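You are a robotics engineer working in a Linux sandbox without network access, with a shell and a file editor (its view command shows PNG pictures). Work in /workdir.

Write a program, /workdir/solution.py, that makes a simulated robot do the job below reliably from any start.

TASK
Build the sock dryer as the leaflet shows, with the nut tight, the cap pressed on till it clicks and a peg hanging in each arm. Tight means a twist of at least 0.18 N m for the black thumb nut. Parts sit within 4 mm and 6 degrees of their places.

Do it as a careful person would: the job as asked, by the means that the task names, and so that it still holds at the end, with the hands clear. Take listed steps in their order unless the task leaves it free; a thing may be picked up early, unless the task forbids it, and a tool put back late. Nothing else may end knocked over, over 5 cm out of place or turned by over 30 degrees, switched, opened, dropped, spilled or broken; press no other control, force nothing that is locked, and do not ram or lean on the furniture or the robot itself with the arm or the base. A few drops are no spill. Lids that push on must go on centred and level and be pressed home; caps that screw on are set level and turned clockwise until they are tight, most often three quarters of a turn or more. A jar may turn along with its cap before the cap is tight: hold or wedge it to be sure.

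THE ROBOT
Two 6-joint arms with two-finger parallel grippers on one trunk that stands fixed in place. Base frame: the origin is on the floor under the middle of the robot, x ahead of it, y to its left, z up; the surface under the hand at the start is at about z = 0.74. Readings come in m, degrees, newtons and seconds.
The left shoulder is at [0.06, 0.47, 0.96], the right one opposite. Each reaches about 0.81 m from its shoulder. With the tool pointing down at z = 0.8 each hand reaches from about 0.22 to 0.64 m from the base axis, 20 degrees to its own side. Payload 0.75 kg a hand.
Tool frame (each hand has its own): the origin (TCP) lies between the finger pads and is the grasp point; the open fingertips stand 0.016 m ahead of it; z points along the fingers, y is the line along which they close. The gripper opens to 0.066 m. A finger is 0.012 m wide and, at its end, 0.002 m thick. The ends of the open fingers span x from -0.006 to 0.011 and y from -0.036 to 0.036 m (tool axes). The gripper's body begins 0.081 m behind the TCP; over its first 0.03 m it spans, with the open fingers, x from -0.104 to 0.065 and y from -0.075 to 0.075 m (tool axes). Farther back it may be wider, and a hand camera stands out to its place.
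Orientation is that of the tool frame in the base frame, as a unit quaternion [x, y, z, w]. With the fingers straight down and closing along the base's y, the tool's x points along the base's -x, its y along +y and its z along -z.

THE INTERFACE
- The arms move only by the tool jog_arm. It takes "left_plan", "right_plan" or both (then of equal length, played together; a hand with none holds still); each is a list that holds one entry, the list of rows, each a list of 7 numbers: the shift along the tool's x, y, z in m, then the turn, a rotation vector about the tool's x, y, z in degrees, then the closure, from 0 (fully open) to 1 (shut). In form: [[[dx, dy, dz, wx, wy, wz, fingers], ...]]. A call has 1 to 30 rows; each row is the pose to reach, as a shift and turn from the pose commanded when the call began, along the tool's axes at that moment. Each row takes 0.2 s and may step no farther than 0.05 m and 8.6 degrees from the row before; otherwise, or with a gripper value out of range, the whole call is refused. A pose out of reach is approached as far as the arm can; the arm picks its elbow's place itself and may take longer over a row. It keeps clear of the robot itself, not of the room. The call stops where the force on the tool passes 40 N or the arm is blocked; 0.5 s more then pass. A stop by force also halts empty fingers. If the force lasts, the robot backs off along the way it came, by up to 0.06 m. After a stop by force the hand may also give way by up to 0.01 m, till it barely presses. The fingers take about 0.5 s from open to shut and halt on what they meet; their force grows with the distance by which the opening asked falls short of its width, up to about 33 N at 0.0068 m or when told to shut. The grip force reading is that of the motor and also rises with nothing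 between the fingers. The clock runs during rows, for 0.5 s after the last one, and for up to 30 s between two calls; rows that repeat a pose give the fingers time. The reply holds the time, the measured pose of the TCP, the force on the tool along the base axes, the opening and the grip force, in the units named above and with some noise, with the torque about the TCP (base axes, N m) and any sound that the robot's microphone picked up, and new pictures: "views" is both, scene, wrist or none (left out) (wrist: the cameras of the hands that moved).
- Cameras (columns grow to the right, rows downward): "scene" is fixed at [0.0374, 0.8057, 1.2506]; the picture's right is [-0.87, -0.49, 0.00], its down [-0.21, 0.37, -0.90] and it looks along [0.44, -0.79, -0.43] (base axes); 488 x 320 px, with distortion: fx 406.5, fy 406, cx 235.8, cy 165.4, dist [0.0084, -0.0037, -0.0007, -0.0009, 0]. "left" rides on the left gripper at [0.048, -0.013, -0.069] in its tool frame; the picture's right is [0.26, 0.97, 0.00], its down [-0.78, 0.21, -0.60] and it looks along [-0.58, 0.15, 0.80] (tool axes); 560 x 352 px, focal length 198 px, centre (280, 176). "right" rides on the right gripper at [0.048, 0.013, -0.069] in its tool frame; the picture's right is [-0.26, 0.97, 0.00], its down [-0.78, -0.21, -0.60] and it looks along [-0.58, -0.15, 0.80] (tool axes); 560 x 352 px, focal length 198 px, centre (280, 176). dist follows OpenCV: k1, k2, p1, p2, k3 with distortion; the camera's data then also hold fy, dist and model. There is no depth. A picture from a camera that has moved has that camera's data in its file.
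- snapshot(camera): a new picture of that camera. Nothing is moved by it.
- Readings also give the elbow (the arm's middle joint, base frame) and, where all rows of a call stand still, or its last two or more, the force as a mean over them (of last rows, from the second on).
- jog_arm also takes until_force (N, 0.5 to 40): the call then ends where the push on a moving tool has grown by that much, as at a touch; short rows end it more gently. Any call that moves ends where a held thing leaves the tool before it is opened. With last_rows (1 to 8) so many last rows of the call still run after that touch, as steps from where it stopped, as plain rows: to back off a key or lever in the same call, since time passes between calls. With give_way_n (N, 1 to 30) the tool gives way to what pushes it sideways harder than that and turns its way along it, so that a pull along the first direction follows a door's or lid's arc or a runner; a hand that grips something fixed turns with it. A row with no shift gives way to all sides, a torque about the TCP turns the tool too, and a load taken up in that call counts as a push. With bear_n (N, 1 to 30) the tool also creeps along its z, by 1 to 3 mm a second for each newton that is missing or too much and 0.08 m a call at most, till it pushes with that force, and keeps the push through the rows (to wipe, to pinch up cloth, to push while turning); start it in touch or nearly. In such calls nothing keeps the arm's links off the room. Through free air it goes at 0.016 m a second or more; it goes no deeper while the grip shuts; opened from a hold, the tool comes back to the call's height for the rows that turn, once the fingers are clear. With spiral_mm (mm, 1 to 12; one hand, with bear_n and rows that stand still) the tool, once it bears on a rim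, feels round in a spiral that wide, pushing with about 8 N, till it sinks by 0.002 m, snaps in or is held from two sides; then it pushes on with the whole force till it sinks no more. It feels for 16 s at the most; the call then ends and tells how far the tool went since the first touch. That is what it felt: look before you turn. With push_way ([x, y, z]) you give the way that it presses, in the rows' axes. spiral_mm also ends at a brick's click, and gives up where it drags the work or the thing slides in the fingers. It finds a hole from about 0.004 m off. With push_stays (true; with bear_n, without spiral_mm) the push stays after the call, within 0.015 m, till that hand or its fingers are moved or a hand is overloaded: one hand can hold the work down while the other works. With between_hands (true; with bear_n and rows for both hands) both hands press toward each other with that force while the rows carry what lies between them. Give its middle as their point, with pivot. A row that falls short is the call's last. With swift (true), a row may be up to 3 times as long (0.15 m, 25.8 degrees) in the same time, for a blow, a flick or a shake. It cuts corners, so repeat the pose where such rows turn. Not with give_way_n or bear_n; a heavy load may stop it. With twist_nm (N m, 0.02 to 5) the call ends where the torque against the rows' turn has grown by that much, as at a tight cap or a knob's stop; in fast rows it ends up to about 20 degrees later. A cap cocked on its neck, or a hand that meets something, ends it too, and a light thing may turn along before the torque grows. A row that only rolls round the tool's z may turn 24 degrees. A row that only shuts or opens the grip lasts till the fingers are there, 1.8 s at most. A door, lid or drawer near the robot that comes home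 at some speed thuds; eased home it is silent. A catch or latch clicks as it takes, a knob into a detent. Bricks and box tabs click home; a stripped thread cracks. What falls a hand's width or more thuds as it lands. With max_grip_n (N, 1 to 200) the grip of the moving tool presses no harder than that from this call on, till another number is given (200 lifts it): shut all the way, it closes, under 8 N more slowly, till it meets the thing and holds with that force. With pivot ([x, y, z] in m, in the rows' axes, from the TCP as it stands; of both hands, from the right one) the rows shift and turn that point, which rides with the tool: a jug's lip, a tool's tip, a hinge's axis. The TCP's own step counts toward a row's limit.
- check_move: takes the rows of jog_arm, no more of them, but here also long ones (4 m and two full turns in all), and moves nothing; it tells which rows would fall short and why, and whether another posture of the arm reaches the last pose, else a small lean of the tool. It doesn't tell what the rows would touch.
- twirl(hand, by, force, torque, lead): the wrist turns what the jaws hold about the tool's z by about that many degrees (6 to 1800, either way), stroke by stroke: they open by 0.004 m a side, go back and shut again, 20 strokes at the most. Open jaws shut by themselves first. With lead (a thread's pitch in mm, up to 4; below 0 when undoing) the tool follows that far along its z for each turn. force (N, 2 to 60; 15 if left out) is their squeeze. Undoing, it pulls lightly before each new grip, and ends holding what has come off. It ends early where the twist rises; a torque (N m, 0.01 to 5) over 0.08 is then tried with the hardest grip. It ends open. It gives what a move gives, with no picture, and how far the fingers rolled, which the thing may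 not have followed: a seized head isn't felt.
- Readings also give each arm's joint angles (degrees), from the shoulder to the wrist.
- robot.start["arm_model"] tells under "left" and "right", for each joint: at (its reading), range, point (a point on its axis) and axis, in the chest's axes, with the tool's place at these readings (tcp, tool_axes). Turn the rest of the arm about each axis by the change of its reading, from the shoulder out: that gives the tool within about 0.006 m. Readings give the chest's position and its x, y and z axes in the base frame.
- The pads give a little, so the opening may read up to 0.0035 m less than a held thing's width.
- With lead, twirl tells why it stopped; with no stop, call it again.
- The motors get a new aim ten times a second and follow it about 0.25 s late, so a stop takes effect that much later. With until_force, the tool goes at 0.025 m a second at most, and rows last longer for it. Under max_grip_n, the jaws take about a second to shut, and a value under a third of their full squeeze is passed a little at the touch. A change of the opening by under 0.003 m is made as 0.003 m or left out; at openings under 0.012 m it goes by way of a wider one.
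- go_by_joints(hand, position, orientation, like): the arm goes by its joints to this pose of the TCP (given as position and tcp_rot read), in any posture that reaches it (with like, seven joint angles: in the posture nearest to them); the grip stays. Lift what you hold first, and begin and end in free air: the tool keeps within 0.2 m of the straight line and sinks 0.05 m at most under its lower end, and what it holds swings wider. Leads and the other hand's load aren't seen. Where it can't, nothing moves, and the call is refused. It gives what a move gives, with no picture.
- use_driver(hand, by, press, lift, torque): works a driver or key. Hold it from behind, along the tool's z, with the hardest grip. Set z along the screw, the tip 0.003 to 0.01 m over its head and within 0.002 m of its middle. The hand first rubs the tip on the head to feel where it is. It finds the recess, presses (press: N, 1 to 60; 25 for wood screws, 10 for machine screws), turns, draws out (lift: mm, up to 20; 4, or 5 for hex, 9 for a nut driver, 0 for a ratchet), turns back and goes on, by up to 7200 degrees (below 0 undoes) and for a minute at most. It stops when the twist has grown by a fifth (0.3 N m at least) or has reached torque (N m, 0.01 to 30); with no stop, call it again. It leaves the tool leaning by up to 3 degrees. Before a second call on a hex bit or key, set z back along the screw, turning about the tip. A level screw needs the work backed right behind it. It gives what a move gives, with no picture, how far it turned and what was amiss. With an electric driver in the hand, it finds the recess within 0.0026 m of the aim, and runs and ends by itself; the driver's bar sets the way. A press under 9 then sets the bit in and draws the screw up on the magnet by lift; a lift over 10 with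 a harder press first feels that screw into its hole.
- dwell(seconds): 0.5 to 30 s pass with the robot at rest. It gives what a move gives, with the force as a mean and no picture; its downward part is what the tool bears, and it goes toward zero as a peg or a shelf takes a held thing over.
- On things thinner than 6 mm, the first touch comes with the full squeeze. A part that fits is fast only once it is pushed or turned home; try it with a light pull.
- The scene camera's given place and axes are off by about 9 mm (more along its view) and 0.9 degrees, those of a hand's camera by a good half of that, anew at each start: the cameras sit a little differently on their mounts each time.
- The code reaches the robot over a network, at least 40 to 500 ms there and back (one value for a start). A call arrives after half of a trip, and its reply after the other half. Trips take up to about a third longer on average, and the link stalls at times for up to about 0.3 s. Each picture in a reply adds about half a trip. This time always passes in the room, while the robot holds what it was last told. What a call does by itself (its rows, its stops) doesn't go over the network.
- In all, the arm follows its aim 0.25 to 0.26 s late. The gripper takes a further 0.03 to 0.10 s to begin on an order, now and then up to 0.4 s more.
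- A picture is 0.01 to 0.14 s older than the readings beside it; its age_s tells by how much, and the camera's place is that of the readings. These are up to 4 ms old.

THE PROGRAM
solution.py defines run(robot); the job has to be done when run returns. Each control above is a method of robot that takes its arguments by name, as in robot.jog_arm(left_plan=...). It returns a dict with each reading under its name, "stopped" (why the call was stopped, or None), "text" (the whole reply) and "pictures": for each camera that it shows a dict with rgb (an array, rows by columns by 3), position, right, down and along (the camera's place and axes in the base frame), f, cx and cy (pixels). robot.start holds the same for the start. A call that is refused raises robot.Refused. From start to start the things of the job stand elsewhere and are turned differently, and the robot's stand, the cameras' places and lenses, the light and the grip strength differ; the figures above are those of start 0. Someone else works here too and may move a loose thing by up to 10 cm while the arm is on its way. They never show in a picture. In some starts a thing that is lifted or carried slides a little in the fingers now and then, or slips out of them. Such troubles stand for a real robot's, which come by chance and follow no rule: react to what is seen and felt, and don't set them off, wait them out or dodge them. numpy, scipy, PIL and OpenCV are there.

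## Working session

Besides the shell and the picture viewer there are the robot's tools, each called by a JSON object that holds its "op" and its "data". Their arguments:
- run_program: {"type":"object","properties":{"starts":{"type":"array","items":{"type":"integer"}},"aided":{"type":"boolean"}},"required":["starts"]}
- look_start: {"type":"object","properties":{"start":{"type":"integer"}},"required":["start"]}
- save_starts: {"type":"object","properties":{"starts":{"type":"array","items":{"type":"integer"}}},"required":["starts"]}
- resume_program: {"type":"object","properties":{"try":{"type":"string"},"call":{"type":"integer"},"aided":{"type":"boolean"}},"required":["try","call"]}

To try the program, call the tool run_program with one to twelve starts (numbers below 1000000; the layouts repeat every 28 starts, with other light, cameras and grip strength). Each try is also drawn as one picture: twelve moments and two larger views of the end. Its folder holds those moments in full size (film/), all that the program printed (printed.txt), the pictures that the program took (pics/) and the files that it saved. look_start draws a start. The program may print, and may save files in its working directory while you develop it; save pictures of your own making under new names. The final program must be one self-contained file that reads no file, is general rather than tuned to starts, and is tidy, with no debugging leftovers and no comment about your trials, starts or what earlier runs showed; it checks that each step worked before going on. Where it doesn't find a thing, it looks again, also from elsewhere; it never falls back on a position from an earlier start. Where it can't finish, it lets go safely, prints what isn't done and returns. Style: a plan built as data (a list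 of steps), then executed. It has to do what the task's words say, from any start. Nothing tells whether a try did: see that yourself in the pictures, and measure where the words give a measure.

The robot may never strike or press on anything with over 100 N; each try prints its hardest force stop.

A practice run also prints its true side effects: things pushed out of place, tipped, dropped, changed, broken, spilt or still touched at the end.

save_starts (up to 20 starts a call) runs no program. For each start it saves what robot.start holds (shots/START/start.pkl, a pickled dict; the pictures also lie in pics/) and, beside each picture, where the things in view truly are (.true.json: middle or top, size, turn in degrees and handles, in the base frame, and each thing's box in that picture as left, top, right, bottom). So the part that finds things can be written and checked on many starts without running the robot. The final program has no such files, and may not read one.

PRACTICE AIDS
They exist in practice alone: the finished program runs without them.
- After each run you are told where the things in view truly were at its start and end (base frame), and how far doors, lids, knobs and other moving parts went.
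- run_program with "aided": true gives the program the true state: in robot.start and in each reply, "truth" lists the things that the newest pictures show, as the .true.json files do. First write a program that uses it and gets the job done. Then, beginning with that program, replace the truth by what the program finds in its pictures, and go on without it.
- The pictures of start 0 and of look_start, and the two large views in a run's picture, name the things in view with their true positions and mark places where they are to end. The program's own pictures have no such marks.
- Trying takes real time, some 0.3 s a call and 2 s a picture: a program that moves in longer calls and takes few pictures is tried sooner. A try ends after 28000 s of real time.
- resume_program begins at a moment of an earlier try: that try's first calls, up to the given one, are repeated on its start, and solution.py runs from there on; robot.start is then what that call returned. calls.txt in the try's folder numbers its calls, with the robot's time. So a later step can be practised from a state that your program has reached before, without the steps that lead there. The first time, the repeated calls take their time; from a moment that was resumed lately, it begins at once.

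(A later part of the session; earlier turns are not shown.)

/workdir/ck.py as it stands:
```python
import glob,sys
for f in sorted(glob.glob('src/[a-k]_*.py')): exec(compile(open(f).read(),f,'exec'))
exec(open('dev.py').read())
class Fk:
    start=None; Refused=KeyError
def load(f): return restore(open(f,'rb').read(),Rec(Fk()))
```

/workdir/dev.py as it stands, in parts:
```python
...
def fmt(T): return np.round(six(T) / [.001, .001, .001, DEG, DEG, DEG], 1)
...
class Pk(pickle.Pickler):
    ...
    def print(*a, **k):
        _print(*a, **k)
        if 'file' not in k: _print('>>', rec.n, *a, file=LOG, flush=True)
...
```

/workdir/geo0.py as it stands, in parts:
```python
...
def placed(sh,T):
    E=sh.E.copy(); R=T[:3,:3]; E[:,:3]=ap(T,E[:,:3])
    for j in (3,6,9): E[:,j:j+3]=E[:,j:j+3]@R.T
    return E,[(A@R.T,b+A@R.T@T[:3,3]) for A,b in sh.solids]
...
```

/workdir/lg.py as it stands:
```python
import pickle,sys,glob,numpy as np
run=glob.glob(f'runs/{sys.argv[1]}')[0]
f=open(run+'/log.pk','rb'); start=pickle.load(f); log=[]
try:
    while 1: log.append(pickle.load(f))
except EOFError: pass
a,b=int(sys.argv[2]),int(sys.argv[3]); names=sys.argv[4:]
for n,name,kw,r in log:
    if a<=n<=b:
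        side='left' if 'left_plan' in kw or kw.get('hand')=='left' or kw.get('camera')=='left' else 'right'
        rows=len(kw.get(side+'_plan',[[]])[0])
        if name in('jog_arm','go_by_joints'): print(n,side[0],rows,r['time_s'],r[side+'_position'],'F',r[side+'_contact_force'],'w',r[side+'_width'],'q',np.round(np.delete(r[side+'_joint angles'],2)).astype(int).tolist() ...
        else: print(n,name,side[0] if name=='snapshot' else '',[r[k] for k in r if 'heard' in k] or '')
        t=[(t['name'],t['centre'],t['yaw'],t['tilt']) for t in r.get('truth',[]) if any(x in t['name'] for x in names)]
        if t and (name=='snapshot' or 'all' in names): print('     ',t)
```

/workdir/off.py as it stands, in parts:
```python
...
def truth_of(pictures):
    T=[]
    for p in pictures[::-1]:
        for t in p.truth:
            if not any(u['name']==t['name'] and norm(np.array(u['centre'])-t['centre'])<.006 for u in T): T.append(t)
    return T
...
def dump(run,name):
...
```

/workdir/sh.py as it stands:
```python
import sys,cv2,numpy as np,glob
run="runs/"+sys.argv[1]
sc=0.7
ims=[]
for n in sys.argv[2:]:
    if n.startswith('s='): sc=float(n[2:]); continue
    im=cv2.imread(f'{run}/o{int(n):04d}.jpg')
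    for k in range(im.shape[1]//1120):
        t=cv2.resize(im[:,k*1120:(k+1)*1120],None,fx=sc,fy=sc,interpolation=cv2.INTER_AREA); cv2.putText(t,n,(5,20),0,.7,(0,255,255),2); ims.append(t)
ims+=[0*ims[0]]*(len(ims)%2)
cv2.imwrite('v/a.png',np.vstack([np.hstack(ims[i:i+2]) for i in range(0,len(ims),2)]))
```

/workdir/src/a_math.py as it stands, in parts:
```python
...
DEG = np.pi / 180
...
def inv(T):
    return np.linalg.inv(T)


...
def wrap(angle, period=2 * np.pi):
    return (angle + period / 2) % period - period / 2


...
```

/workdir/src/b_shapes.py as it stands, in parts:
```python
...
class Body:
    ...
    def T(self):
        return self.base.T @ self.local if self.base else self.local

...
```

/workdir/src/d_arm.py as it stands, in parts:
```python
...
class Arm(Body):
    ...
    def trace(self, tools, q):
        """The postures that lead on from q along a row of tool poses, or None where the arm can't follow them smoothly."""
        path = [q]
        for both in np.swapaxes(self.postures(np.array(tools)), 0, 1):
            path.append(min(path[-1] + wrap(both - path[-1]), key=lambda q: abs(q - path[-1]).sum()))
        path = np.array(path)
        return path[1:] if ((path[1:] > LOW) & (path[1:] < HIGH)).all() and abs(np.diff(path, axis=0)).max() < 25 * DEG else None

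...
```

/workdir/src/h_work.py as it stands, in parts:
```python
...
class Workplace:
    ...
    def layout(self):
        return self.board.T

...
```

```bash
cd /workdir; export OMP_NUM_THREADS=1 OPENBLAS_NUM_THREADS=1; cat ev.py | head -30; cat > t66.py <<'E'
from off import *
# model arm yaw against truth in the dumps after the arms were placed
def arm_errors(b,T):
    yaw0=np.arctan2(b.layout[1,0],b.layout[0,0]); out={}
    hub=[t for t in T if t['name']=='dryer hub']
    for k in range(6):
        a=b.placed.get(f'arm {k+1}')
        if a is None: continue
        y=(np.arctan2(a.T[1,0],a.T[0,0])-yaw0)/DEG
        c=[wrap(y-t['yaw'],360) for t in T if t['name']=='dryer arm' and t['centre'][2]>.9 and abs(wrap(y-t['yaw'],360))<25]
        if c: out[k]=c[0]
    return out
if __name__=='__main__':
  for run in sys.argv[1:]:
    ck=[load(f).robot.n for f in sorted(glob.glob(f'runs/{run}/ck_*.pkl'))]
    rows=[]
    for f in sorted(glob.glob(f'runs/{run}/s*.pkl')):
        n=int(f[-8:-4]); step=np.searchsorted(ck,n)
        if step<15: continue
        b,P,part,a=dump(run,f[-9:-4]); e=arm_errors(b,truth_of(P))
        rows.append((step,n,e))
    for step in range(15,21):
        print(run,step,' '.join(f'{e.get(step-15,np.nan):.0f}' for s,n,e in rows if s==step)[:110],'| worst',max([abs(v) for s,n,e in rows if s==step for v in e.values()]+[0]).__round__())
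E
(python3 t66.py 031_start2 031_start8 031_start14 031_start15 > o1.txt 2>&1 &) ; python3 t66.py 031_start16 031_start18 031_start21 031_start24 031_start26 > o2.txt 2>&1; sleep 5; cat o1.txt o2.txt
```

```text
from off import *
import off
G=sys.modules['ck'].__dict__
raw=[c.cell_contents for c in Workplace.sight.__closure__ if getattr(c.cell_contents,'__name__','')=='sight'][0]
def light(run,name):
    u=pickle.Unpickler(open(f'runs/{run}/{name}.pkl','rb')); rec=Rec(Fk())
    u.persistent_load=lambda i: rec if i[0]=='robot' else SHAPES[i[1]] if i[0]=='shape' else globals()[i[1]]
    return u.load()[0]
def cases(run,kind):
    for f in sorted(glob.glob(f'runs/{run}/s[0-9]*.pkl')):
        name=f[-9:-4]; b,part,a,ns=light(run,name)
        if part is not None and part.kind==kind and any(x.held is part for x in b.arms): yield name,b,part
def nose_error(b,part,T):
    hub=[t for t in T if t['name']=='dryer hub']; H=b.placed['hub']
    if not hub: return
    Ht=at(*hub[0]['centre'])@turn(2,np.arctan2(H.T[1,0],H.T[0,0])+wrap(hub[0]['yaw']*DEG-np.arctan2(H.T[1,0],H.T[0,0]),60*DEG))
    est=inv(H.T)@part.T
    c=[inv(Ht)@at(*t['centre'])@turn(2,t['yaw']*DEG) for t in T if t['name']=='dryer arm']
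    c=[x for x in c if norm(x[:3,3]-est[:3,3])<.02]
    if not c: return
    n=[TENON,0,0,1]; e=(est@n-c[0]@n)[:3]; e[2]=est[2,3]-c[0][2,3]
    return est[:3,:3].T@e*1000
if __name__=='__main__':
  for run in sys.argv[1:]:
    for name,b,part in cases(run,'arm'):
        if 'hub' not in b.placed or not 0.012<(part.place-b.placed['hub'].place)[2]<.06 or norm((part.place-b.placed['hub'].place)[:2])>.085: continue
        b,P,part,a=dump(run,name); T=truth_of(P); t=time.time(); RANDOM.bit_generator.state=np.random.default_rng(0).bit_generator.state
        e0=nose_error(b,part,T)
        raw(b,P,part,*a); e=nose_error(b,part,T)
        if e is not None: print(run[:3],run[9:],name,len(b.placed)-3,P[0].arm.side[0],f'{P[0].arm.grip*1000:.0f} {part.rating:.2f} before {norm(e0[:2]):.1f} after {norm(e[:2]):.1f}',np.round(e,1),f'{time.time()-t:.1f}s',flush=True)
031_start2 15 -0 -1 -0 -0 -0 | worst 7
031_start2 16 1 -1 -0 -1 -0 | worst 3
031_start2 17 -0 0 -0 -0 1 -0 | worst 5
031_start2 18 -1 -1 0 -1 -0 -0 | worst 2
031_start2 19 -0 -1 -1 -1 -1 1 -0 | worst 2
031_start2 20 -0 0 0 -0 -0 | worst 2
031_start8 15 -0 1 -0 -0 -0 -0 | worst 3
031_start8 16 0 4 8 8 8 7 13 11 10 8 8 7 9 7 7 6 6 6 4 3 4 2 1 -1 0 | worst 13
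031_start8 17 -2 -1 -1 -1 -1 | worst 5
031_start8 18 -0 1 -0 -1 -0 | worst 6
031_start8 19 2 3 4 3 0 -1 -1 -1 0 | worst 7
031_start8 20 0 0 -0 -1 -1 -0 -1 -0 2 1 | worst 7
031_start14 15 0 -1 -0 0 1 | worst 1
031_start14 16 1 -1 0 0 -1 -1 | worst 1
031_start14 17 1 0 0 0 0 | worst 1
031_start14 18 1 1 0 0 1 | worst 1
031_start14 19 0 0 0 -1 0 | worst 1
031_start14 20 -0 0 -0 0 0 0 -0 | worst 1
031_start15 15 0 3 1 0 2 1 | worst 8
031_start15 16 6 -1 1 2 -0 2 -2 1 -1 -1 -6 -6 -7 -8 -8 -6 -6 -7 -7 -8 -9 -12 -12 -11 -8 -8 -7 -7 -6 -2 -0 -0 -0 | worst 12
031_start15 17 0 0 0 1 1 | worst 2
031_start15 18 1 -0 0 0 0 0 | worst 3
031_start15 19 0 1 0 0 -1 0 | worst 2
031_start15 20 -2 1 -0 -0 -1 1 1 2 | worst 4
031_start16 15 -0 -0 -0 -0 0 0 0 0 -0 0 -0 -0 -1 0 -1 | worst 1
031_start16 16 1 -0 -0 -2 -0 | worst 2
031_start16 17 1 1 0 0 0 0 0 | worst 2
031_start16 18 -1 -5 -4 -6 -6 -8 -10 -11 -8 -4 -4 -4 -3 -2 0 -1 1 | worst 11
031_start16 19 -0 1 -0 0 0 0 0 -0 -1 -0 -0 -0 | worst 4
031_start16 20 1 0 0 1 0 0 1 0 0 | worst 4
031_start18 15 -1 -0 -1 -1 -1 -0 -0 | worst 2
031_start18 16 0 -7 -0 -1 0 | worst 7
031_start18 17 -0 -0 -1 2 1 -2 0 | worst 2
031_start18 18 0 0 -0 -0 -0 -0 -0 -0 -0 | worst 2
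031_start18 19 -0 1 -0 -1 -0 -1 -0 -0 | worst 1
031_start18 20 -0 0 -0 -0 -0 -0 -0 -0 | worst 4
031_start21 15 0 -0 0 0 1 | worst 2
031_start21 16 1 -0 0 0 0 -1 -0 | worst 1
031_start21 17 -0 0 -0 -1 0 -0 | worst 2
031_start21 18 -0 1 0 -0 0 | worst 2
031_start21 19 -0 1 0 0 0 | worst 1
031_start21 20 -0 0 0 0 0 | worst 2
031_start24 15 -0 -0 -1 -0 -0 -0 -0 -0 -0 | worst 2
031_start24 16 -0 -0 0 0 -2 -0 0 0 0 0 -0 | worst 2
031_start24 17 -1 0 0 -1 -0 | worst 1
031_start24 18 -0 0 0 0 0 | worst 1
031_start24 19 0 1 0 -0 -0 -0 0 | worst 3
031_start24 20 0 0 -0 -0 -0 | worst 1
031_start26 15 -0 1 1 1 1 1 1 0 -0 0 -0 -0 -1 -1 -0 -0 -1 | worst 6
031_start26 16 0 4 0 0 3 -1 | worst 4
031_start26 17 1 -2 -3 -1 0 0 0 0 0 | worst 6
031_start26 18 0 1 0 0 0 -0 | worst 5
031_start26 19 -0 -1 0 -1 -1 | worst 5
031_start26 20 -1 -3 -4 -4 -1 -0 -0 | worst 4
```

```bash
cd /workdir; python3 st.py "range(1,21)" 031 | awk '$4>95 || /!/ || /X/ || /NO/ || /rr/' | grep -v " 13 "
```

```text
031 14 7   64 Pl26@41,12 !isnotwhere Pl13@41,10 v ok.93
031 14 8  109 Pl9@-20,10 !armwasstoppe Pl9@-20,10 H13@15,10 r v v ok.83
031 15 2   76 Pl26@-0,-0 rr v ok.87
031 15 12   61 Pr31@-0,3 rr v ok.74
031 15 14   83 Pr17@-0,-2 !needsanew Pl17@0,1 v ok.83
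031 15 16  348 Pr22@0,27 !hasshiftedin v !hasshiftedin !armcannotrea !needsanew Pr22@-0,27 rrr X rrr v NO.4 !isnotseen NO.31 Pr22@-0,27 rrr X v ok.84
031 15 20  277 !canbetaken !canbetaken !canbetaken !canbetaken !canbetaken Pr22@-0,27 !isnotwhere !canbetaken
031 16 10   68 Pl9@-40,10 H13@-5,10 rr v ok.8
031 16 12  181 Pr31@-0,3 r v rrr X rrr X !doesnotgo rrr X v ok.73
031 16 14   52 Pr17@-0,1 rr v ok.85
031 16 15  188 Pr22@0,27 !needsanew Pl22@-0,27 !slippedoutof Pr22@0,27 !needsanew Pl22@0,27 !armcannotrea !needsanew Pr22@0,27 v ok.86
031 16 18  157 Pr22@-0,27 !hasshiftedin rrr v NO.27 !isnotseen NO.27 Pr22@-0,27 v ok.75
031 16 19  122 Pl22@-0,27 !needsanew Pr22@0,27 !hasshiftedin v ok.8
031 16 20   83 Pr22@0,27 !isnotwhere Pr22@0,27 !hasshiftedin v ok.79
031 18 2   90 Pl26@0,-0 rrr v ok.89
031 18 3   85 Pl26@0,14 rr v ok.8
031 18 6   93 Pl9@-20,10 H13@15,10 !slippedoutof Pl9@-20,10 H13@15,10 v ok.75
031 18 12   52 Pr31@-0,3 rr v ok.73
031 18 20   77 Pr22@0,27 !armwasstoppe v ok.74
031  2 5  123 Pl9@15,10 H13@-25,10 !hasshiftedin H13@15,10 v ok.82
031  2 9   86 Pl9@-20,10 H13@15,10 !needsanew Pl9@0,10 v ok.72
031 21 14   52 Pr17@0,1 rr v ok.85
031 21 15   53 Pr22@-0,27 !armwasstoppe v ok.8
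031 24 9   64 Pl9@-20,10 !isnotwhere Pl9@-20,10 v ok.84
031 24 10  144 Pl26@41,12 v !hasshiftedin H13@-25,10 H13@15,10 v ok.83
031 24 12   67 Pr31@0,3 rrrrrrrr v ok.72
031 24 15   98 Pr22@-0,27 !hasshiftedin rrr X v ok.8
031 24 16  110 Pr22@0,27 r v v ok.67
031 25 5   83 Pl9@-40,10 H13@15,10 !armwasstoppe !armwasstoppe v ok.72
031 25 6   79 !armwasstoppe Pl9@-40,10 H13@-5,10 !armwasstoppe v ok.9
031 25 7  120 Pl9@-40,10 !isnotwhere Pl9@-20,10 H13@15,10 !slippedoutof Pl13@15,10 v ok.77
031 25 14  450 Pr17@-0,1 !slippedoutof !canbetaken !canbetaken !canbetaken !canbetaken !canbetaken !canbetaken
031 26 3   87 Pl26@-0,-0 !isnotbetween Pl26@-0,-0 v ok.77
031 26 8  250 Pl9@-20,10 H13@15,10 !hasshiftedin !hasshiftedin rrr X !hasshiftedin !needsanew Pl13@-5,10 rrr X v ok.76
031 26 10  159 Pl13@43,10 !isnotwhere Pl13@41,10 !isnotwhere Pl13@41,10 !isnotwhere Pl13@41,10 H13@15,10 !needsanew Pl13@-25,10 H9@15,10 v ok.71
031 26 14   49 Pl17@0,1 !armwasstoppe Pl17@0,1 v ok.71
031 26 15  187 Pr22@0,27 !needsanew Pr22@-0,27 !needsanew Pl22@-0,27 Pl22@-0,27 !needsanew Pr13@0,10 H22@0,27 v ok.85
031 26 16   56 Pr22@0,27 rr v ok.67
031 26 20   75 Pr22@0,27 rrr X v ok.78
031  8 14   80 Pr17@-0,-2 !needsanew Pr17@0,1 v ok.89
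031  8 16  222 Pr22@0,27 v NO.33 !isnotseen NO.32 Pr22@0,27 rrr X rrr X v ok.82
031  8 19   72 Pr22@-0,27 !hasshiftedin v ok.78
031  8 20  132 !canbetaken Pr13@1,7 !hasshiftedin !hasshiftedin rr v ok.91
```

```bash
cd /workdir; export OMP_NUM_THREADS=1 OPENBLAS_NUM_THREADS=1; cat > t67.py <<'E'
from off import *
run,k,lo,hi=sys.argv[1],*map(int,sys.argv[2:5])
for f in sorted(glob.glob(f'runs/{run}/s*.pkl')):
    n=int(f[-8:-4])
    if not lo<=n<=hi: continue
    b,P,part,a=dump(run,f[-9:-4]); T=truth_of(P); yaw0=np.arctan2(b.layout[1,0],b.layout[0,0])
    A=b.placed[f'arm {k}']; H=b.placed['hub']; yw=lambda t:(np.arctan2(t.T[1,0],t.T[0,0])-yaw0)/DEG
    c=[t for t in T if t['name']=='dryer arm' and t['centre'][2]>.9 and abs(wrap(yw(A)-t['yaw'],360))<25]; h=[t for t in T if t['name']=='dryer hub']
    print(n,len(P),f'model arm {yw(A):.1f} hub {wrap(yw(H)-30,60):.1f} stand {yw(b.stand):.1f} rating {A.rating:.2f}',fmt(inv(A.home)@A.local),'true',c and (c[0]['yaw'],c[0]['tilt'],c[0]['centre']),h and (wrap(h[0]['yaw']-30,60),h[0]['centre']))
E
python3 t67.py 031_start15 2 1413 1761; python3 t67.py 031_start8 2 1380 1600 | head -16
```

```text
1413 2 model arm -29.3 hub -4.3 stand -3.9 rating 0.28 [ 0.4  4.9 -4.2 -3.7  4.7  5.2] true (-35.0, 1, [0.541, -0.127, 0.917]) (-5.0, [0.484, -0.086, 0.907])
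1419 1 model arm -28.7 hub -4.3 stand -3.7 rating 0.30 [ 0.4  4.8 -5.8  3.5  5.7  5.4] true (-35.0, 1, [0.541, -0.127, 0.917]) (-5.0, [0.484, -0.086, 0.907])
1437 3 model arm -35.6 hub -5.5 stand -4.9 rating 0.32 [ 0.3  0.2 -6.7 -3.3  8.4  0.1] true (-35.0, 1, [0.541, -0.127, 0.917]) (-5.0, [0.484, -0.086, 0.907])
1448 3 model arm -34.6 hub -5.7 stand -5.1 rating 0.23 [-0.3  0.2 -7.  -0.2  6.2  1.1] true (-36.0, 1, [0.541, -0.127, 0.917]) (-5.0, [0.484, -0.086, 0.907])
1455 2 model arm -35.4 hub -6.5 stand -5.4 rating 0.21 [-0.9  0.6 -7.1 -2.6  4.7  1.2] true (-37.0, 1, [0.54, -0.128, 0.918]) (-5.0, [0.484, -0.086, 0.907])
1462 2 model arm -33.3 hub -5.9 stand -5.7 rating 0.30 [ 0.3  1.  -7.1  7.1  5.5  2.2] true (-33.0, 2, [0.542, -0.125, 0.918]) (-5.0, [0.484, -0.086, 0.907])
1469 2 model arm -35.5 hub -5.6 stand -5.8 rating 0.16 [-0.1 -0.3 -5.3  2.6  4.7  0. ] true (-37.0, 4, [0.54, -0.128, 0.92]) (-5.0, [0.484, -0.086, 0.907])
1476 2 model arm -33.7 hub -5.6 stand -6.1 rating 0.26 [ 0.   0.3 -5.3  6.4  3.6  1.6] true (-32.0, 3, [0.543, -0.124, 0.919]) (-5.0, [0.484, -0.086, 0.907])
1483 2 model arm -34.5 hub -5.4 stand -6.2 rating 0.23 [ 0.   0.5 -4.6  2.1  4.2  0.8] true (-36.0, 2, [0.541, -0.127, 0.918]) (-5.0, [0.484, -0.086, 0.907])
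1501 2 model arm -35.4 hub -5.3 stand -5.7 rating 0.21 [-0.   0.2 -3.7  1.9  4.9 -0.2] true (-34.0, 0, [0.541, -0.125, 0.916]) (-5.0, [0.484, -0.086, 0.907])
1509 3 model arm -35.3 hub -5.1 stand -5.6 rating 0.18 [ 0.   0.6 -4.7 -3.9  6.3  0.1] true (-34.0, 0, [0.541, -0.125, 0.917]) (-5.0, [0.484, -0.086, 0.907])
1519 3 model arm -36.4 hub -5.1 stand -5.1 rating 0.19 [ 0.8 -0.8 -3.6 -3.7  5.1 -1.2] true (-30.0, 2, [0.545, -0.121, 0.919]) (-4.0, [0.484, -0.085, 0.907])
1529 3 model arm -35.3 hub -4.1 stand -4.4 rating 0.13 [ 0.2 -1.2 -3.9  4.6  4.8 -1.3] true (-29.0, 0, [0.545, -0.12, 0.917]) (-4.0, [0.484, -0.085, 0.907])
1536 2 model arm -36.1 hub -4.3 stand -4.1 rating 0.31 [-0.8 -1.9 -4.1  0.4  4.8 -1.9] true (-29.0, 0, [0.545, -0.121, 0.917]) (-4.0, [0.484, -0.085, 0.907])
1543 2 model arm -36.7 hub -4.4 stand -4.2 rating 0.16 [-0.4 -2.3 -3.   0.5  2.8 -2.3] true (-29.0, 0, [0.545, -0.12, 0.917]) (-4.0, [0.484, -0.085, 0.907])
1550 2 model arm -37.3 hub -4.1 stand -4.3 rating 0.19 [-0.7 -2.6 -1.5  1.6  1.6 -3.2] true (-29.0, 1, [0.545, -0.12, 0.916]) (-4.0, [0.484, -0.085, 0.907])
1573 1 model arm -34.7 hub -4.7 stand -4.7 rating 0.00 [ 0.  0.  0.  0.  0. -0.] true (-29.0, 0, [0.545, -0.12, 0.917]) (-4.0, [0.484, -0.085, 0.907])
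1577 1 model arm -34.8 hub -4.8 stand -4.8 rating 0.00 [ 0.  0.  0.  0.  0. -0.] true (-29.0, 0, [0.545, -0.12, 0.917]) (-4.0, [0.484, -0.085, 0.907])
1593 3 model arm -35.9 hub -5.9 stand -5.1 rating 0.00 [ 0.  0.  0.  0.  0. -0.] true (-29.0, 0, [0.545, -0.12, 0.917]) (-4.0, [0.484, -0.085, 0.907])
1600 2 model arm -35.9 hub -5.6 stand -5.9 rating 0.40 [-0.4 -0.7 -1.  -1.5  2.1 -0.3] true (-29.0, 0, [0.545, -0.121, 0.917]) (-4.0, [0.484, -0.085, 0.907])
1621 3 model arm -37.3 hub -4.4 stand -5.2 rating 0.44 [ 0.3 -2.3 -0.7 -2.   2.1 -2.9] true (-29.0, 0, [0.545, -0.12, 0.917]) (-4.0, [0.484, -0.085, 0.907])
1627 2 model arm -37.9 hub -4.3 stand -4.9 rating 0.28 [-0.5 -2.4 -0.7 -2.6 -0.  -3.6] true (-29.0, 0, [0.545, -0.12, 0.917]) (-4.0, [0.484, -0.085, 0.907])
1650 2 model arm -37.5 hub -4.3 stand -4.8 rating 0.25 [-0.9 -2.1 -0.  -2.9 -0.9 -3.2] true (-26.0, 0, [0.546, -0.118, 0.917]) (-4.0, [0.484, -0.085, 0.907])
1656 2 model arm -37.8 hub -4.3 stand -5.0 rating 0.36 [-0.2 -2.6 -1.7 -5.8  1.9 -3.4] true (-26.0, 0, [0.546, -0.118, 0.917]) (-4.0, [0.484, -0.085, 0.907])
1665 2 model arm -37.3 hub -4.2 stand -5.1 rating 0.18 [ 0.5 -2.  -3.  -3.6  3.5 -3. ] true (-26.0, 0, [0.546, -0.118, 0.917]) (-4.0, [0.484, -0.085, 0.907])
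1679 1 model arm -34.0 hub -4.0 stand -4.0 rating 0.00 [ 0.  0.  0.  0.  0. -0.] true (-26.0, 0, [0.546, -0.118, 0.917]) (-4.0, [0.484, -0.085, 0.907])
1682 1 model arm -34.2 hub -4.2 stand -4.2 rating 0.00 [ 0.  0.  0.  0.  0. -0.] true (-26.0, 0, [0.546, -0.118, 0.917]) (-4.0, [0.484, -0.085, 0.907])
1698 3 model arm -34.2 hub -4.2 stand -4.2 rating 0.00 [ 0.  0.  0.  0.  0. -0.] true (-27.0, 0, [0.546, -0.119, 0.917]) (-4.0, [0.484, -0.085, 0.907])
1705 2 model arm -34.9 hub -3.9 stand -3.8 rating 0.25 [ 0.3 -0.4 -0.8 -0.8  1.3 -1. ] true (-28.0, 0, [0.546, -0.119, 0.917]) (-4.0, [0.484, -0.085, 0.907])
1712 2 model arm -34.1 hub -3.4 stand -3.6 rating 0.28 [ 0.3 -0.1 -1.2 -2.6 -0.1 -0.7] true (-28.0, 0, [0.545, -0.12, 0.917]) (-4.0, [0.484, -0.085, 0.907])
1733 3 model arm -33.9 hub -4.0 stand -4.1 rating 0.27 [ 0.   0.7 -1.8 -2.2  1.4  0.1] true (-32.0, 1, [0.544, -0.123, 0.916]) (-4.0, [0.485, -0.085, 0.907])
1740 2 model arm -32.1 hub -4.3 stand -4.3 rating 0.92 [ 0.4  1.9 -0.1 -0.9  0.8  2.2] true (-32.0, 0, [0.544, -0.123, 0.917]) (-4.0, [0.485, -0.085, 0.907])
1755 2 model arm -32.1 hub -4.1 stand -4.0 rating 0.87 [ 0.2  1.7  0.2 -0.6  0.2  2. ] true (-32.0, 0, [0.544, -0.123, 0.917]) (-4.0, [0.485, -0.085, 0.907])
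1761 2 model arm -32.1 hub -4.2 stand -4.1 rating 0.91 [-0.6  1.8  0.7 -1.4  0.1  2.1] true (-32.0, 0, [0.544, -0.123, 0.917]) (-4.0, [0.485, -0.085, 0.907])
1393 2 model arm -27.6 hub -3.2 stand -3.6 rating 0.43 [-0.3  4.5 -0.2 15.8 -0.6  5.8] true (-41.0, 0, [0.542, -0.124, 0.916]) (-3.0, [0.487, -0.08, 0.907])
1399 2 model arm -29.9 hub -3.3 stand -4.1 rating 0.31 [-0.3  2.6  0.3 10.5 -0.6  3.5] true (-41.0, 0, [0.542, -0.123, 0.917]) (-3.0, [0.487, -0.08, 0.907])
1408 2 model arm -30.9 hub -3.5 stand -3.7 rating 0.30 [ 0.2  1.9  1.  12.5 -1.8  2.8] true (-41.0, 0, [0.542, -0.123, 0.917]) (-3.0, [0.487, -0.08, 0.907])
1420 1 model arm -32.9 hub -2.9 stand -3.3 rating 0.00 [ 0.  0.  0.  0.  0. -0.] true (-41.0, 0, [0.542, -0.123, 0.917]) (-3.0, [0.487, -0.08, 0.907])
1423 1 model arm -32.6 hub -2.6 stand -2.6 rating 0.00 [ 0.  0.  0.  0.  0. -0.] true (-41.0, 0, [0.542, -0.123, 0.917]) (-3.0, [0.487, -0.08, 0.907])
1439 3 model arm -32.6 hub -2.6 stand -2.6 rating 0.00 [ 0.  0.  0.  0.  0. -0.] true (-40.0, 0, [0.542, -0.123, 0.917]) (-3.0, [0.487, -0.08, 0.907])
1446 2 model arm -31.0 hub -4.1 stand -3.1 rating 0.23 [-0.2  2.2  1.1  4.3  0.2  3.1] true (-40.0, 0, [0.542, -0.123, 0.917]) (-3.0, [0.487, -0.08, 0.907])
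1451 2 model arm -33.5 hub -3.9 stand -3.2 rating 0.16 [ 0.1  0.6  1.4 -2.7 -1.1  0.4] true (-40.0, 0, [0.542, -0.123, 0.917]) (-3.0, [0.487, -0.08, 0.907])
1458 2 model arm -33.1 hub -3.7 stand -3.2 rating 0.19 [-0.5  0.8  1.7  0.5 -1.7  0.6] true (-40.0, 0, [0.542, -0.123, 0.917]) (-3.0, [0.487, -0.08, 0.907])
1482 3 model arm -33.3 hub -3.8 stand -3.2 rating 0.23 [-0.3  0.5  1.5 -0.1 -1.5  0.4] true (-39.0, 0, [0.543, -0.122, 0.917]) (-3.0, [0.487, -0.08, 0.907])
1489 2 model arm -32.5 hub -4.4 stand -3.5 rating 0.28 [-0.8  1.   2.4  4.  -2.5  2. ] true (-39.0, 0, [0.543, -0.122, 0.917]) (-3.0, [0.487, -0.08, 0.907])
1495 2 model arm -33.1 hub -4.0 stand -3.7 rating 0.21 [ 0.4  0.3  0.3  2.4 -1.2  1. ] true (-39.0, 0, [0.543, -0.122, 0.917]) (-3.0, [0.487, -0.08, 0.907])
1500 2 model arm -34.8 hub -4.1 stand -3.6 rating 0.34 [ 0.6 -1.  -0.8  0.9  0.2 -0.7] true (-39.0, 0, [0.543, -0.122, 0.917]) (-3.0, [0.487, -0.08, 0.907])
1507 2 model arm -35.5 hub -3.9 stand -3.7 rating 0.39 [ 0.2 -1.6 -1.3 -0.7  1.  -1.7] true (-39.0, 0, [0.543, -0.122, 0.917]) (-3.0, [0.487, -0.08, 0.907])
1527 3 model arm -35.2 hub -4.0 stand -3.7 rating 0.41 [ 0.3 -1.3 -1.6 -1.7  1.2 -1.2] true (-39.0, 0, [0.542, -0.122, 0.917]) (-3.0, [0.487, -0.08, 0.907])
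1532 2 model arm -35.6 hub -3.8 stand -3.8 rating 0.31 [ 0.1 -2.5 -1.6  0.7  3.2 -1.8] true (-38.0, 0, [0.543, -0.122, 0.916]) (-3.0, [0.487, -0.08, 0.907])
```

```bash
cd /workdir; export OMP_NUM_THREADS=1 OPENBLAS_NUM_THREADS=1; cat > t68.py <<'E'
import pickle,sys,glob,numpy as np,re
def wrap(a,p): return (a+p/2)%p-p/2
for run in sorted(sum([glob.glob(f'runs/{b}') for b in sys.argv[1:]],[])):
    ck=[int(l.split()[3]) for l in open(run+'/trace.txt') if l.startswith('CK')]
    f=open(run+'/log.pk','rb'); pickle.load(f); last={}; hub=None; ev=[]; fin={}
    try:
        while 1:
            n,name,kw,r=pickle.load(f)
            if name!='snapshot': continue
            T=r.get('truth',[]); h=[t for t in T if t['name']=='dryer hub' and abs(t['centre'][2]-.907)<.002]
            if not h: continue
            h=h[0]
            for t in T:
                d=np.array(t['centre'])-h['centre']
                if t['name']=='dryer arm' and abs(d[2]-.01)<.0035 and .06<np.hypot(*d[:2])<.08:
                    dev=wrap(t['yaw']-h['yaw'],60); ang=t['yaw']-dev; k=[30,330,90,270,150,210].index(int(round((ang-30)/60)*60+30)%360)+1
                    step=np.searchsorted(ck,n)
                    if step<k+4: continue
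                    e=d[:2]-.0705*np.array([np.cos(np.radians(ang)),np.sin(np.radians(ang))])
                    if abs(dev-last.get(k,0))>=3: ev.append(f's{step}@{n}:a{k}{dev:+.0f}'); last[k]=dev
                    fin[k]=(dev,np.hypot(*e)*1000)
    except EOFError: pass
    print(run[5:],' '.join(ev)[:230]); print('      final',' '.join(f'{v[0]:+.0f}/{v[1]:.1f}' for k,v in sorted(fin.items())))
E
python3 t68.py "031_*" "030_*"
```

```text
030_start1 s6@419:a2+4 s7@481:a2+0
      final +0/0.3 +0/0.9 +0/0.6 -1/1.6 -1/1.0 +0/1.1
030_start10 
      final +0/0.4 +0/0.3 +0/0.6 +0/0.6 -1/1.5 +0/0.4
030_start12 s8@506:a4+3 s8@512:a4+0
      final +1/0.8 +0/1.3 +1/0.5 +0/1.1 +0/0.3 -1/0.3
030_start17 s6@470:a2-3 s6@476:a2+0
      final +0/1.4 +0/0.9 -1/0.6 +0/0.7 -1/1.3 +0/0.9
030_start22 
      final +0/0.3 +0/0.4 +0/0.6 +0/0.7 +0/0.4 +0/0.3
030_start23 s6@447:a2-3 s7@508:a2+0
      final +1/1.1 +0/1.1 +0/1.8 +0/0.5 +1/1.3 +0/0.8
030_start3 
      final -1/1.6 -1/1.2 +0/1.2 -1/1.6 +1/0.4 -1/0.9
030_start5 s6@440:a2+4 s6@551:a2-3 s6@883:a2+2
      final +0/0.6 +0/1.0 +0/0.7
030_start6 s6@462:a2-3 s8@539:a2+0 s8@921:a4+3 s8@927:a4+0
      final +0/0.2 +0/0.5 +0/0.3 +0/0.3
030_start9 
      final +0/1.6 +0/1.5 -1/0.6 -1/1.6 -1/0.9 -1/1.8
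031_start14 s8@631:a4+5 s8@659:a4-2
      final +0/0.2 +1/0.5 +0/0.3 +0/1.2 +1/0.5 +0/0.8
031_start15 s9@699:a5-4 s9@705:a5+0 s16@1475:a2+3 s16@1482:a2-1 s16@1514:a2+4 s16@1649:a2+8 s16@1728:a2+2
      final +0/1.6 +2/1.5 -1/0.3 -1/1.1 +1/0.7 +0/1.0
031_start16 s18@1889:a4+3
      final -1/1.3 +2/1.4 -1/1.6 +4/4.5 +0/0.9 +0/1.3
031_start18 s5@436:a1-4 s5@442:a1+0
      final +0/1.0 +1/1.0 +2/1.4 +0/0.5 +1/1.0 +0/0.4
031_start2 
      final +0/0.3 +1/0.8 -1/1.6 +0/0.6 -1/1.4 -1/1.2
031_start21 
      final +0/0.6 +0/0.8 +0/1.1 +0/1.0 +0/1.5 +0/1.4
031_start24 
      final +0/0.8 +1/0.5 +1/0.3 +0/0.3 +0/0.9 +0/1.2
031_start25 s9@749:a5+5 s9@755:a5+0
      final +0/0.2 +0/0.4 +0/0.8 +0/0.5 +0/0.4 +0/1.0
031_start26 s6@502:a2-3 s6@508:a2+0 s7@545:a3+3 s7@551:a3+0 s9@859:a5+4 s9@865:a5+0 s13@1795:a2-4 s13@1813:a3+4 s17@2223:a3+1
      final +0/1.3 -4/4.1 +1/1.7 -1/1.4 +1/1.6 +0/1.0
031_start8 s16@1392:a2-8 s16@1531:a2-5
      final -1/1.0 -5/4.1 +0/1.4 +1/0.8 -1/1.3 -2/2.0
```

```bash
cd /workdir; awk '/CK 14/,/CK 16/' runs/031_start8/trace.txt | cut -c1-170 | head -24; python3 lg.py 031_start8 1376 1393 | cut -c1-200; python3 sh.py 031_start8 1393 s=0.7
```

```text
CK 14 call 1286 t 2240 03:57:29
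   pick 7.1s right {} skew 0 w 0.022 0.033 part [ 0.562 -0.4    0.789] pad [-0.     0.     0.027] z [-0.01  0.71 -0.71] q [-10.  46.  77.  49.  74.  61.]
   sight 1291 peg 0.73 [-0.7 -0.6 -0.6 -1.2  1.2  0.7] stand 0.00 [-0.7  0.8 -2.4] board 0.82 [490.2 -83.3] r 0.5 0.4s
   take 1296 right True 0.022 0.0216 [-0.5  0.4  1.2 -0.1 -0.1 -0.2]
   from_hand 0.3s right (0, (array([ 32.,  46.,  49.,  34.,  50., 134.]), np.float64(0.928)))
   sight 1305 peg 0.73 [-0.8 -1.2 -0.2 -1.6 -0.9 -1.3] stand 0.72 [ 0.   0.3 -2.9] board 0.92 [490.3 -83.1] r 1.0 l 0.8 l 2.6 1.5s
   sight 1312 peg 0.77 [ 0.5 -0.1 -0.1  0.2 -0.2 -0.6] stand 0.75 [ 0.2  0.5 -3.3] board 0.89 [490.3 -83. ] r 0.4 l 0.5 0.3s
   sight 1319 peg 0.77 [ 0.1  0.2 -0.  -0.   0.1 -0.3] stand 0.74 [ 0.5  0.6 -3. ] board 0.88 [490.3 -83. ] r 0.1 l 0.2 0.3s
   lower 1327 True [ 0.3  0.4 51.5] [-1.3 -1.1  7.8]
   sight 1330 peg 0.77 [-1.1  0.1  0.4 -0.4  1.4 -0.6] stand 0.78 [ 0.6 -0.1 -3.6] board 0.88 [490.2 -83.1] r 0.3 l 0.5 0.2s
   sight 1336 peg 0.85 [-1.1 -0.2  0.3 -0.7 -0.2  5.5] stand 0.72 [ 1.  -0.2 -3.8] board 0.89 [490.2 -83.2] r 0.3 l 0.3 0.3s
   accept True [ 0.1 -1.5  0.3] 1.1 0.85
CK 15 call 1336 t 2316 03:58:20
   pick 8.1s right {} skew 0 w 0.022 0.033 part [ 0.563 -0.353  0.789] pad [ 0.    -0.     0.027] z [ 0.25  0.43 -0.87] q [  4.  33.  94.  40.  42. -81.]
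   sight 1342 peg 0.67 [-0.5  0.   0.4 -1.  -0.2 -1. ] stand 0.58 [ 0.4  0.  -2.9] board 0.75 [490.4 -83.2] r 1.3 0.4s
   take 1347 right True 0.022 0.0216 [-0.6 -0.3 -0.4  0.2  0.1  0.1]
   from_hand 0.1s right (0, (array([31., 36., 61.,  6., 54., -9.]), np.float64(0.92)))
   sight 1357 peg 0.74 [-1.2  0.5 -0.7  2.  -0.1  0.1] stand 0.65 [ 0.   0.1 -3.4] board 0.83 [490.6 -82.6] r 0.9 l 1.2 l 1.1 1.4s
   sight 1361 peg 0.68 [ 1.5 -0.1  0.2  0.8  1.2 -1.1] stand 0.58 [-0.2 -0.1 -3.3] board 0.85 [490.4 -82.7] r 0.4 l 0.5 1.0s
   sight 1365 peg 0.75 [ 0.3  0.  -0.   0.  -0.2  0.1] stand 0.59 [-0.5  0.  -3.2] board 0.84 [490.4 -82.9] r 0.5 l 0.1 1.0s
   sight 1372 peg 0.78 [ 0.1 -0.   0.4 -0.3 -0.  -0.1] stand 0.64 [-0.9 -0.1 -3.5] board 0.87 [490.4 -82.9] r 0.7 l 0.6 1.0s
   sight 1376 peg 0.71 [-0.6 -0.1 -0.1 -0.7 -1.2  0.6] stand 0.58 [-1.1 -0.2 -3.6] board 0.86 [490.3 -83. ] r 0.3 l 0.2 1.0s
   lower 1390 True [ 1.8 -1.4 53.1] [-2.8  3.6  3.8]
   sight 1393 peg 0.64 [ 0.4  0.3  0.4 -0.6  0.4 -1. ] stand 0.69 [-1.2 -0.  -4.1] board 0.85 [490.3 -83.2] r 0.5 l 0.2 1.6s
1376 snapshot l 
1377 r 3 2392.6 [0.5799, -0.1459, 1.0045] F [-2.6, -2.0, -0.6] w 0.0216 q [28, 25, 79, 24, 33, -26]  
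1378 r 2 2393.6 [0.5811, -0.1461, 1.0041] F [-2.0, -1.1, -0.3] w 0.0216 q [28, 25, 78, 24, 34, -26]  
1379 r 2 2394.6 [0.5807, -0.1474, 1.0035] F [3.5, 2.0, 0.1] w 0.0216 q [27, 25, 78, 25, 34, -26]  
1380 r 2 2395.6 [0.5821, -0.1478, 1.0055] F [1.4, 0.0, -1.3] w 0.0216 q [28, 25, 78, 24, 34, -26]  
1381 r 3 2396.8 [0.5799, -0.1464, 1.0008] F [-0.9, 0.4, 1.3] w 0.0216 q [28, 25, 79, 25, 33, -27]  
1382 r 3 2398.1 [0.5799, -0.146, 0.9973] F [0.1, -0.1, 1.0] w 0.0216 q [28, 25, 79, 25, 32, -27]  
1383 r 3 2399.2 [0.5796, -0.1451, 0.9935] F [0.1, 0.2, 0.5] w 0.0216 q [28, 25, 80, 26, 32, -28]  
1384 r 3 2400.5 [0.5797, -0.1452, 0.9904] F [0.5, 0.4, 1.6] w 0.0216 q [28, 25, 80, 26, 31, -28]  
1385 r 3 2401.7 [0.5797, -0.1453, 0.9872] F [0.4, 1.5, 1.2] w 0.0216 q [28, 26, 80, 26, 31, -28]  
1386 r 3 2402.9 [0.5799, -0.1453, 0.9839] F [0.8, -0.3, 0.6] w 0.0216 q [28, 26, 81, 26, 30, -29]  
1387 r 5 2404.5 [0.5797, -0.1444, 0.9717] F [1.0, 1.7, 1.1] w 0.0216 q [28, 26, 82, 28, 29, -31]  
1388 r 5 2406.1 [0.5792, -0.1441, 0.9606] F [0.4, 0.4, 1.0] w 0.0216 q [28, 27, 83, 30, 27, -33]  
1389 r 3 2407.3 [0.5786, -0.1443, 0.9578] F [-0.3, 1.4, 0.7] w 0.0216 q [28, 27, 84, 30, 27, -33]  
1390 r 2 2408.3 [0.578, -0.1439, 0.9561] F [1.9, 0.5, 3.8] w 0.0216 q [28, 27, 84, 31, 26, -34]  
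1391 dwell  
1392 snapshot r 
1393 snapshot l 
```

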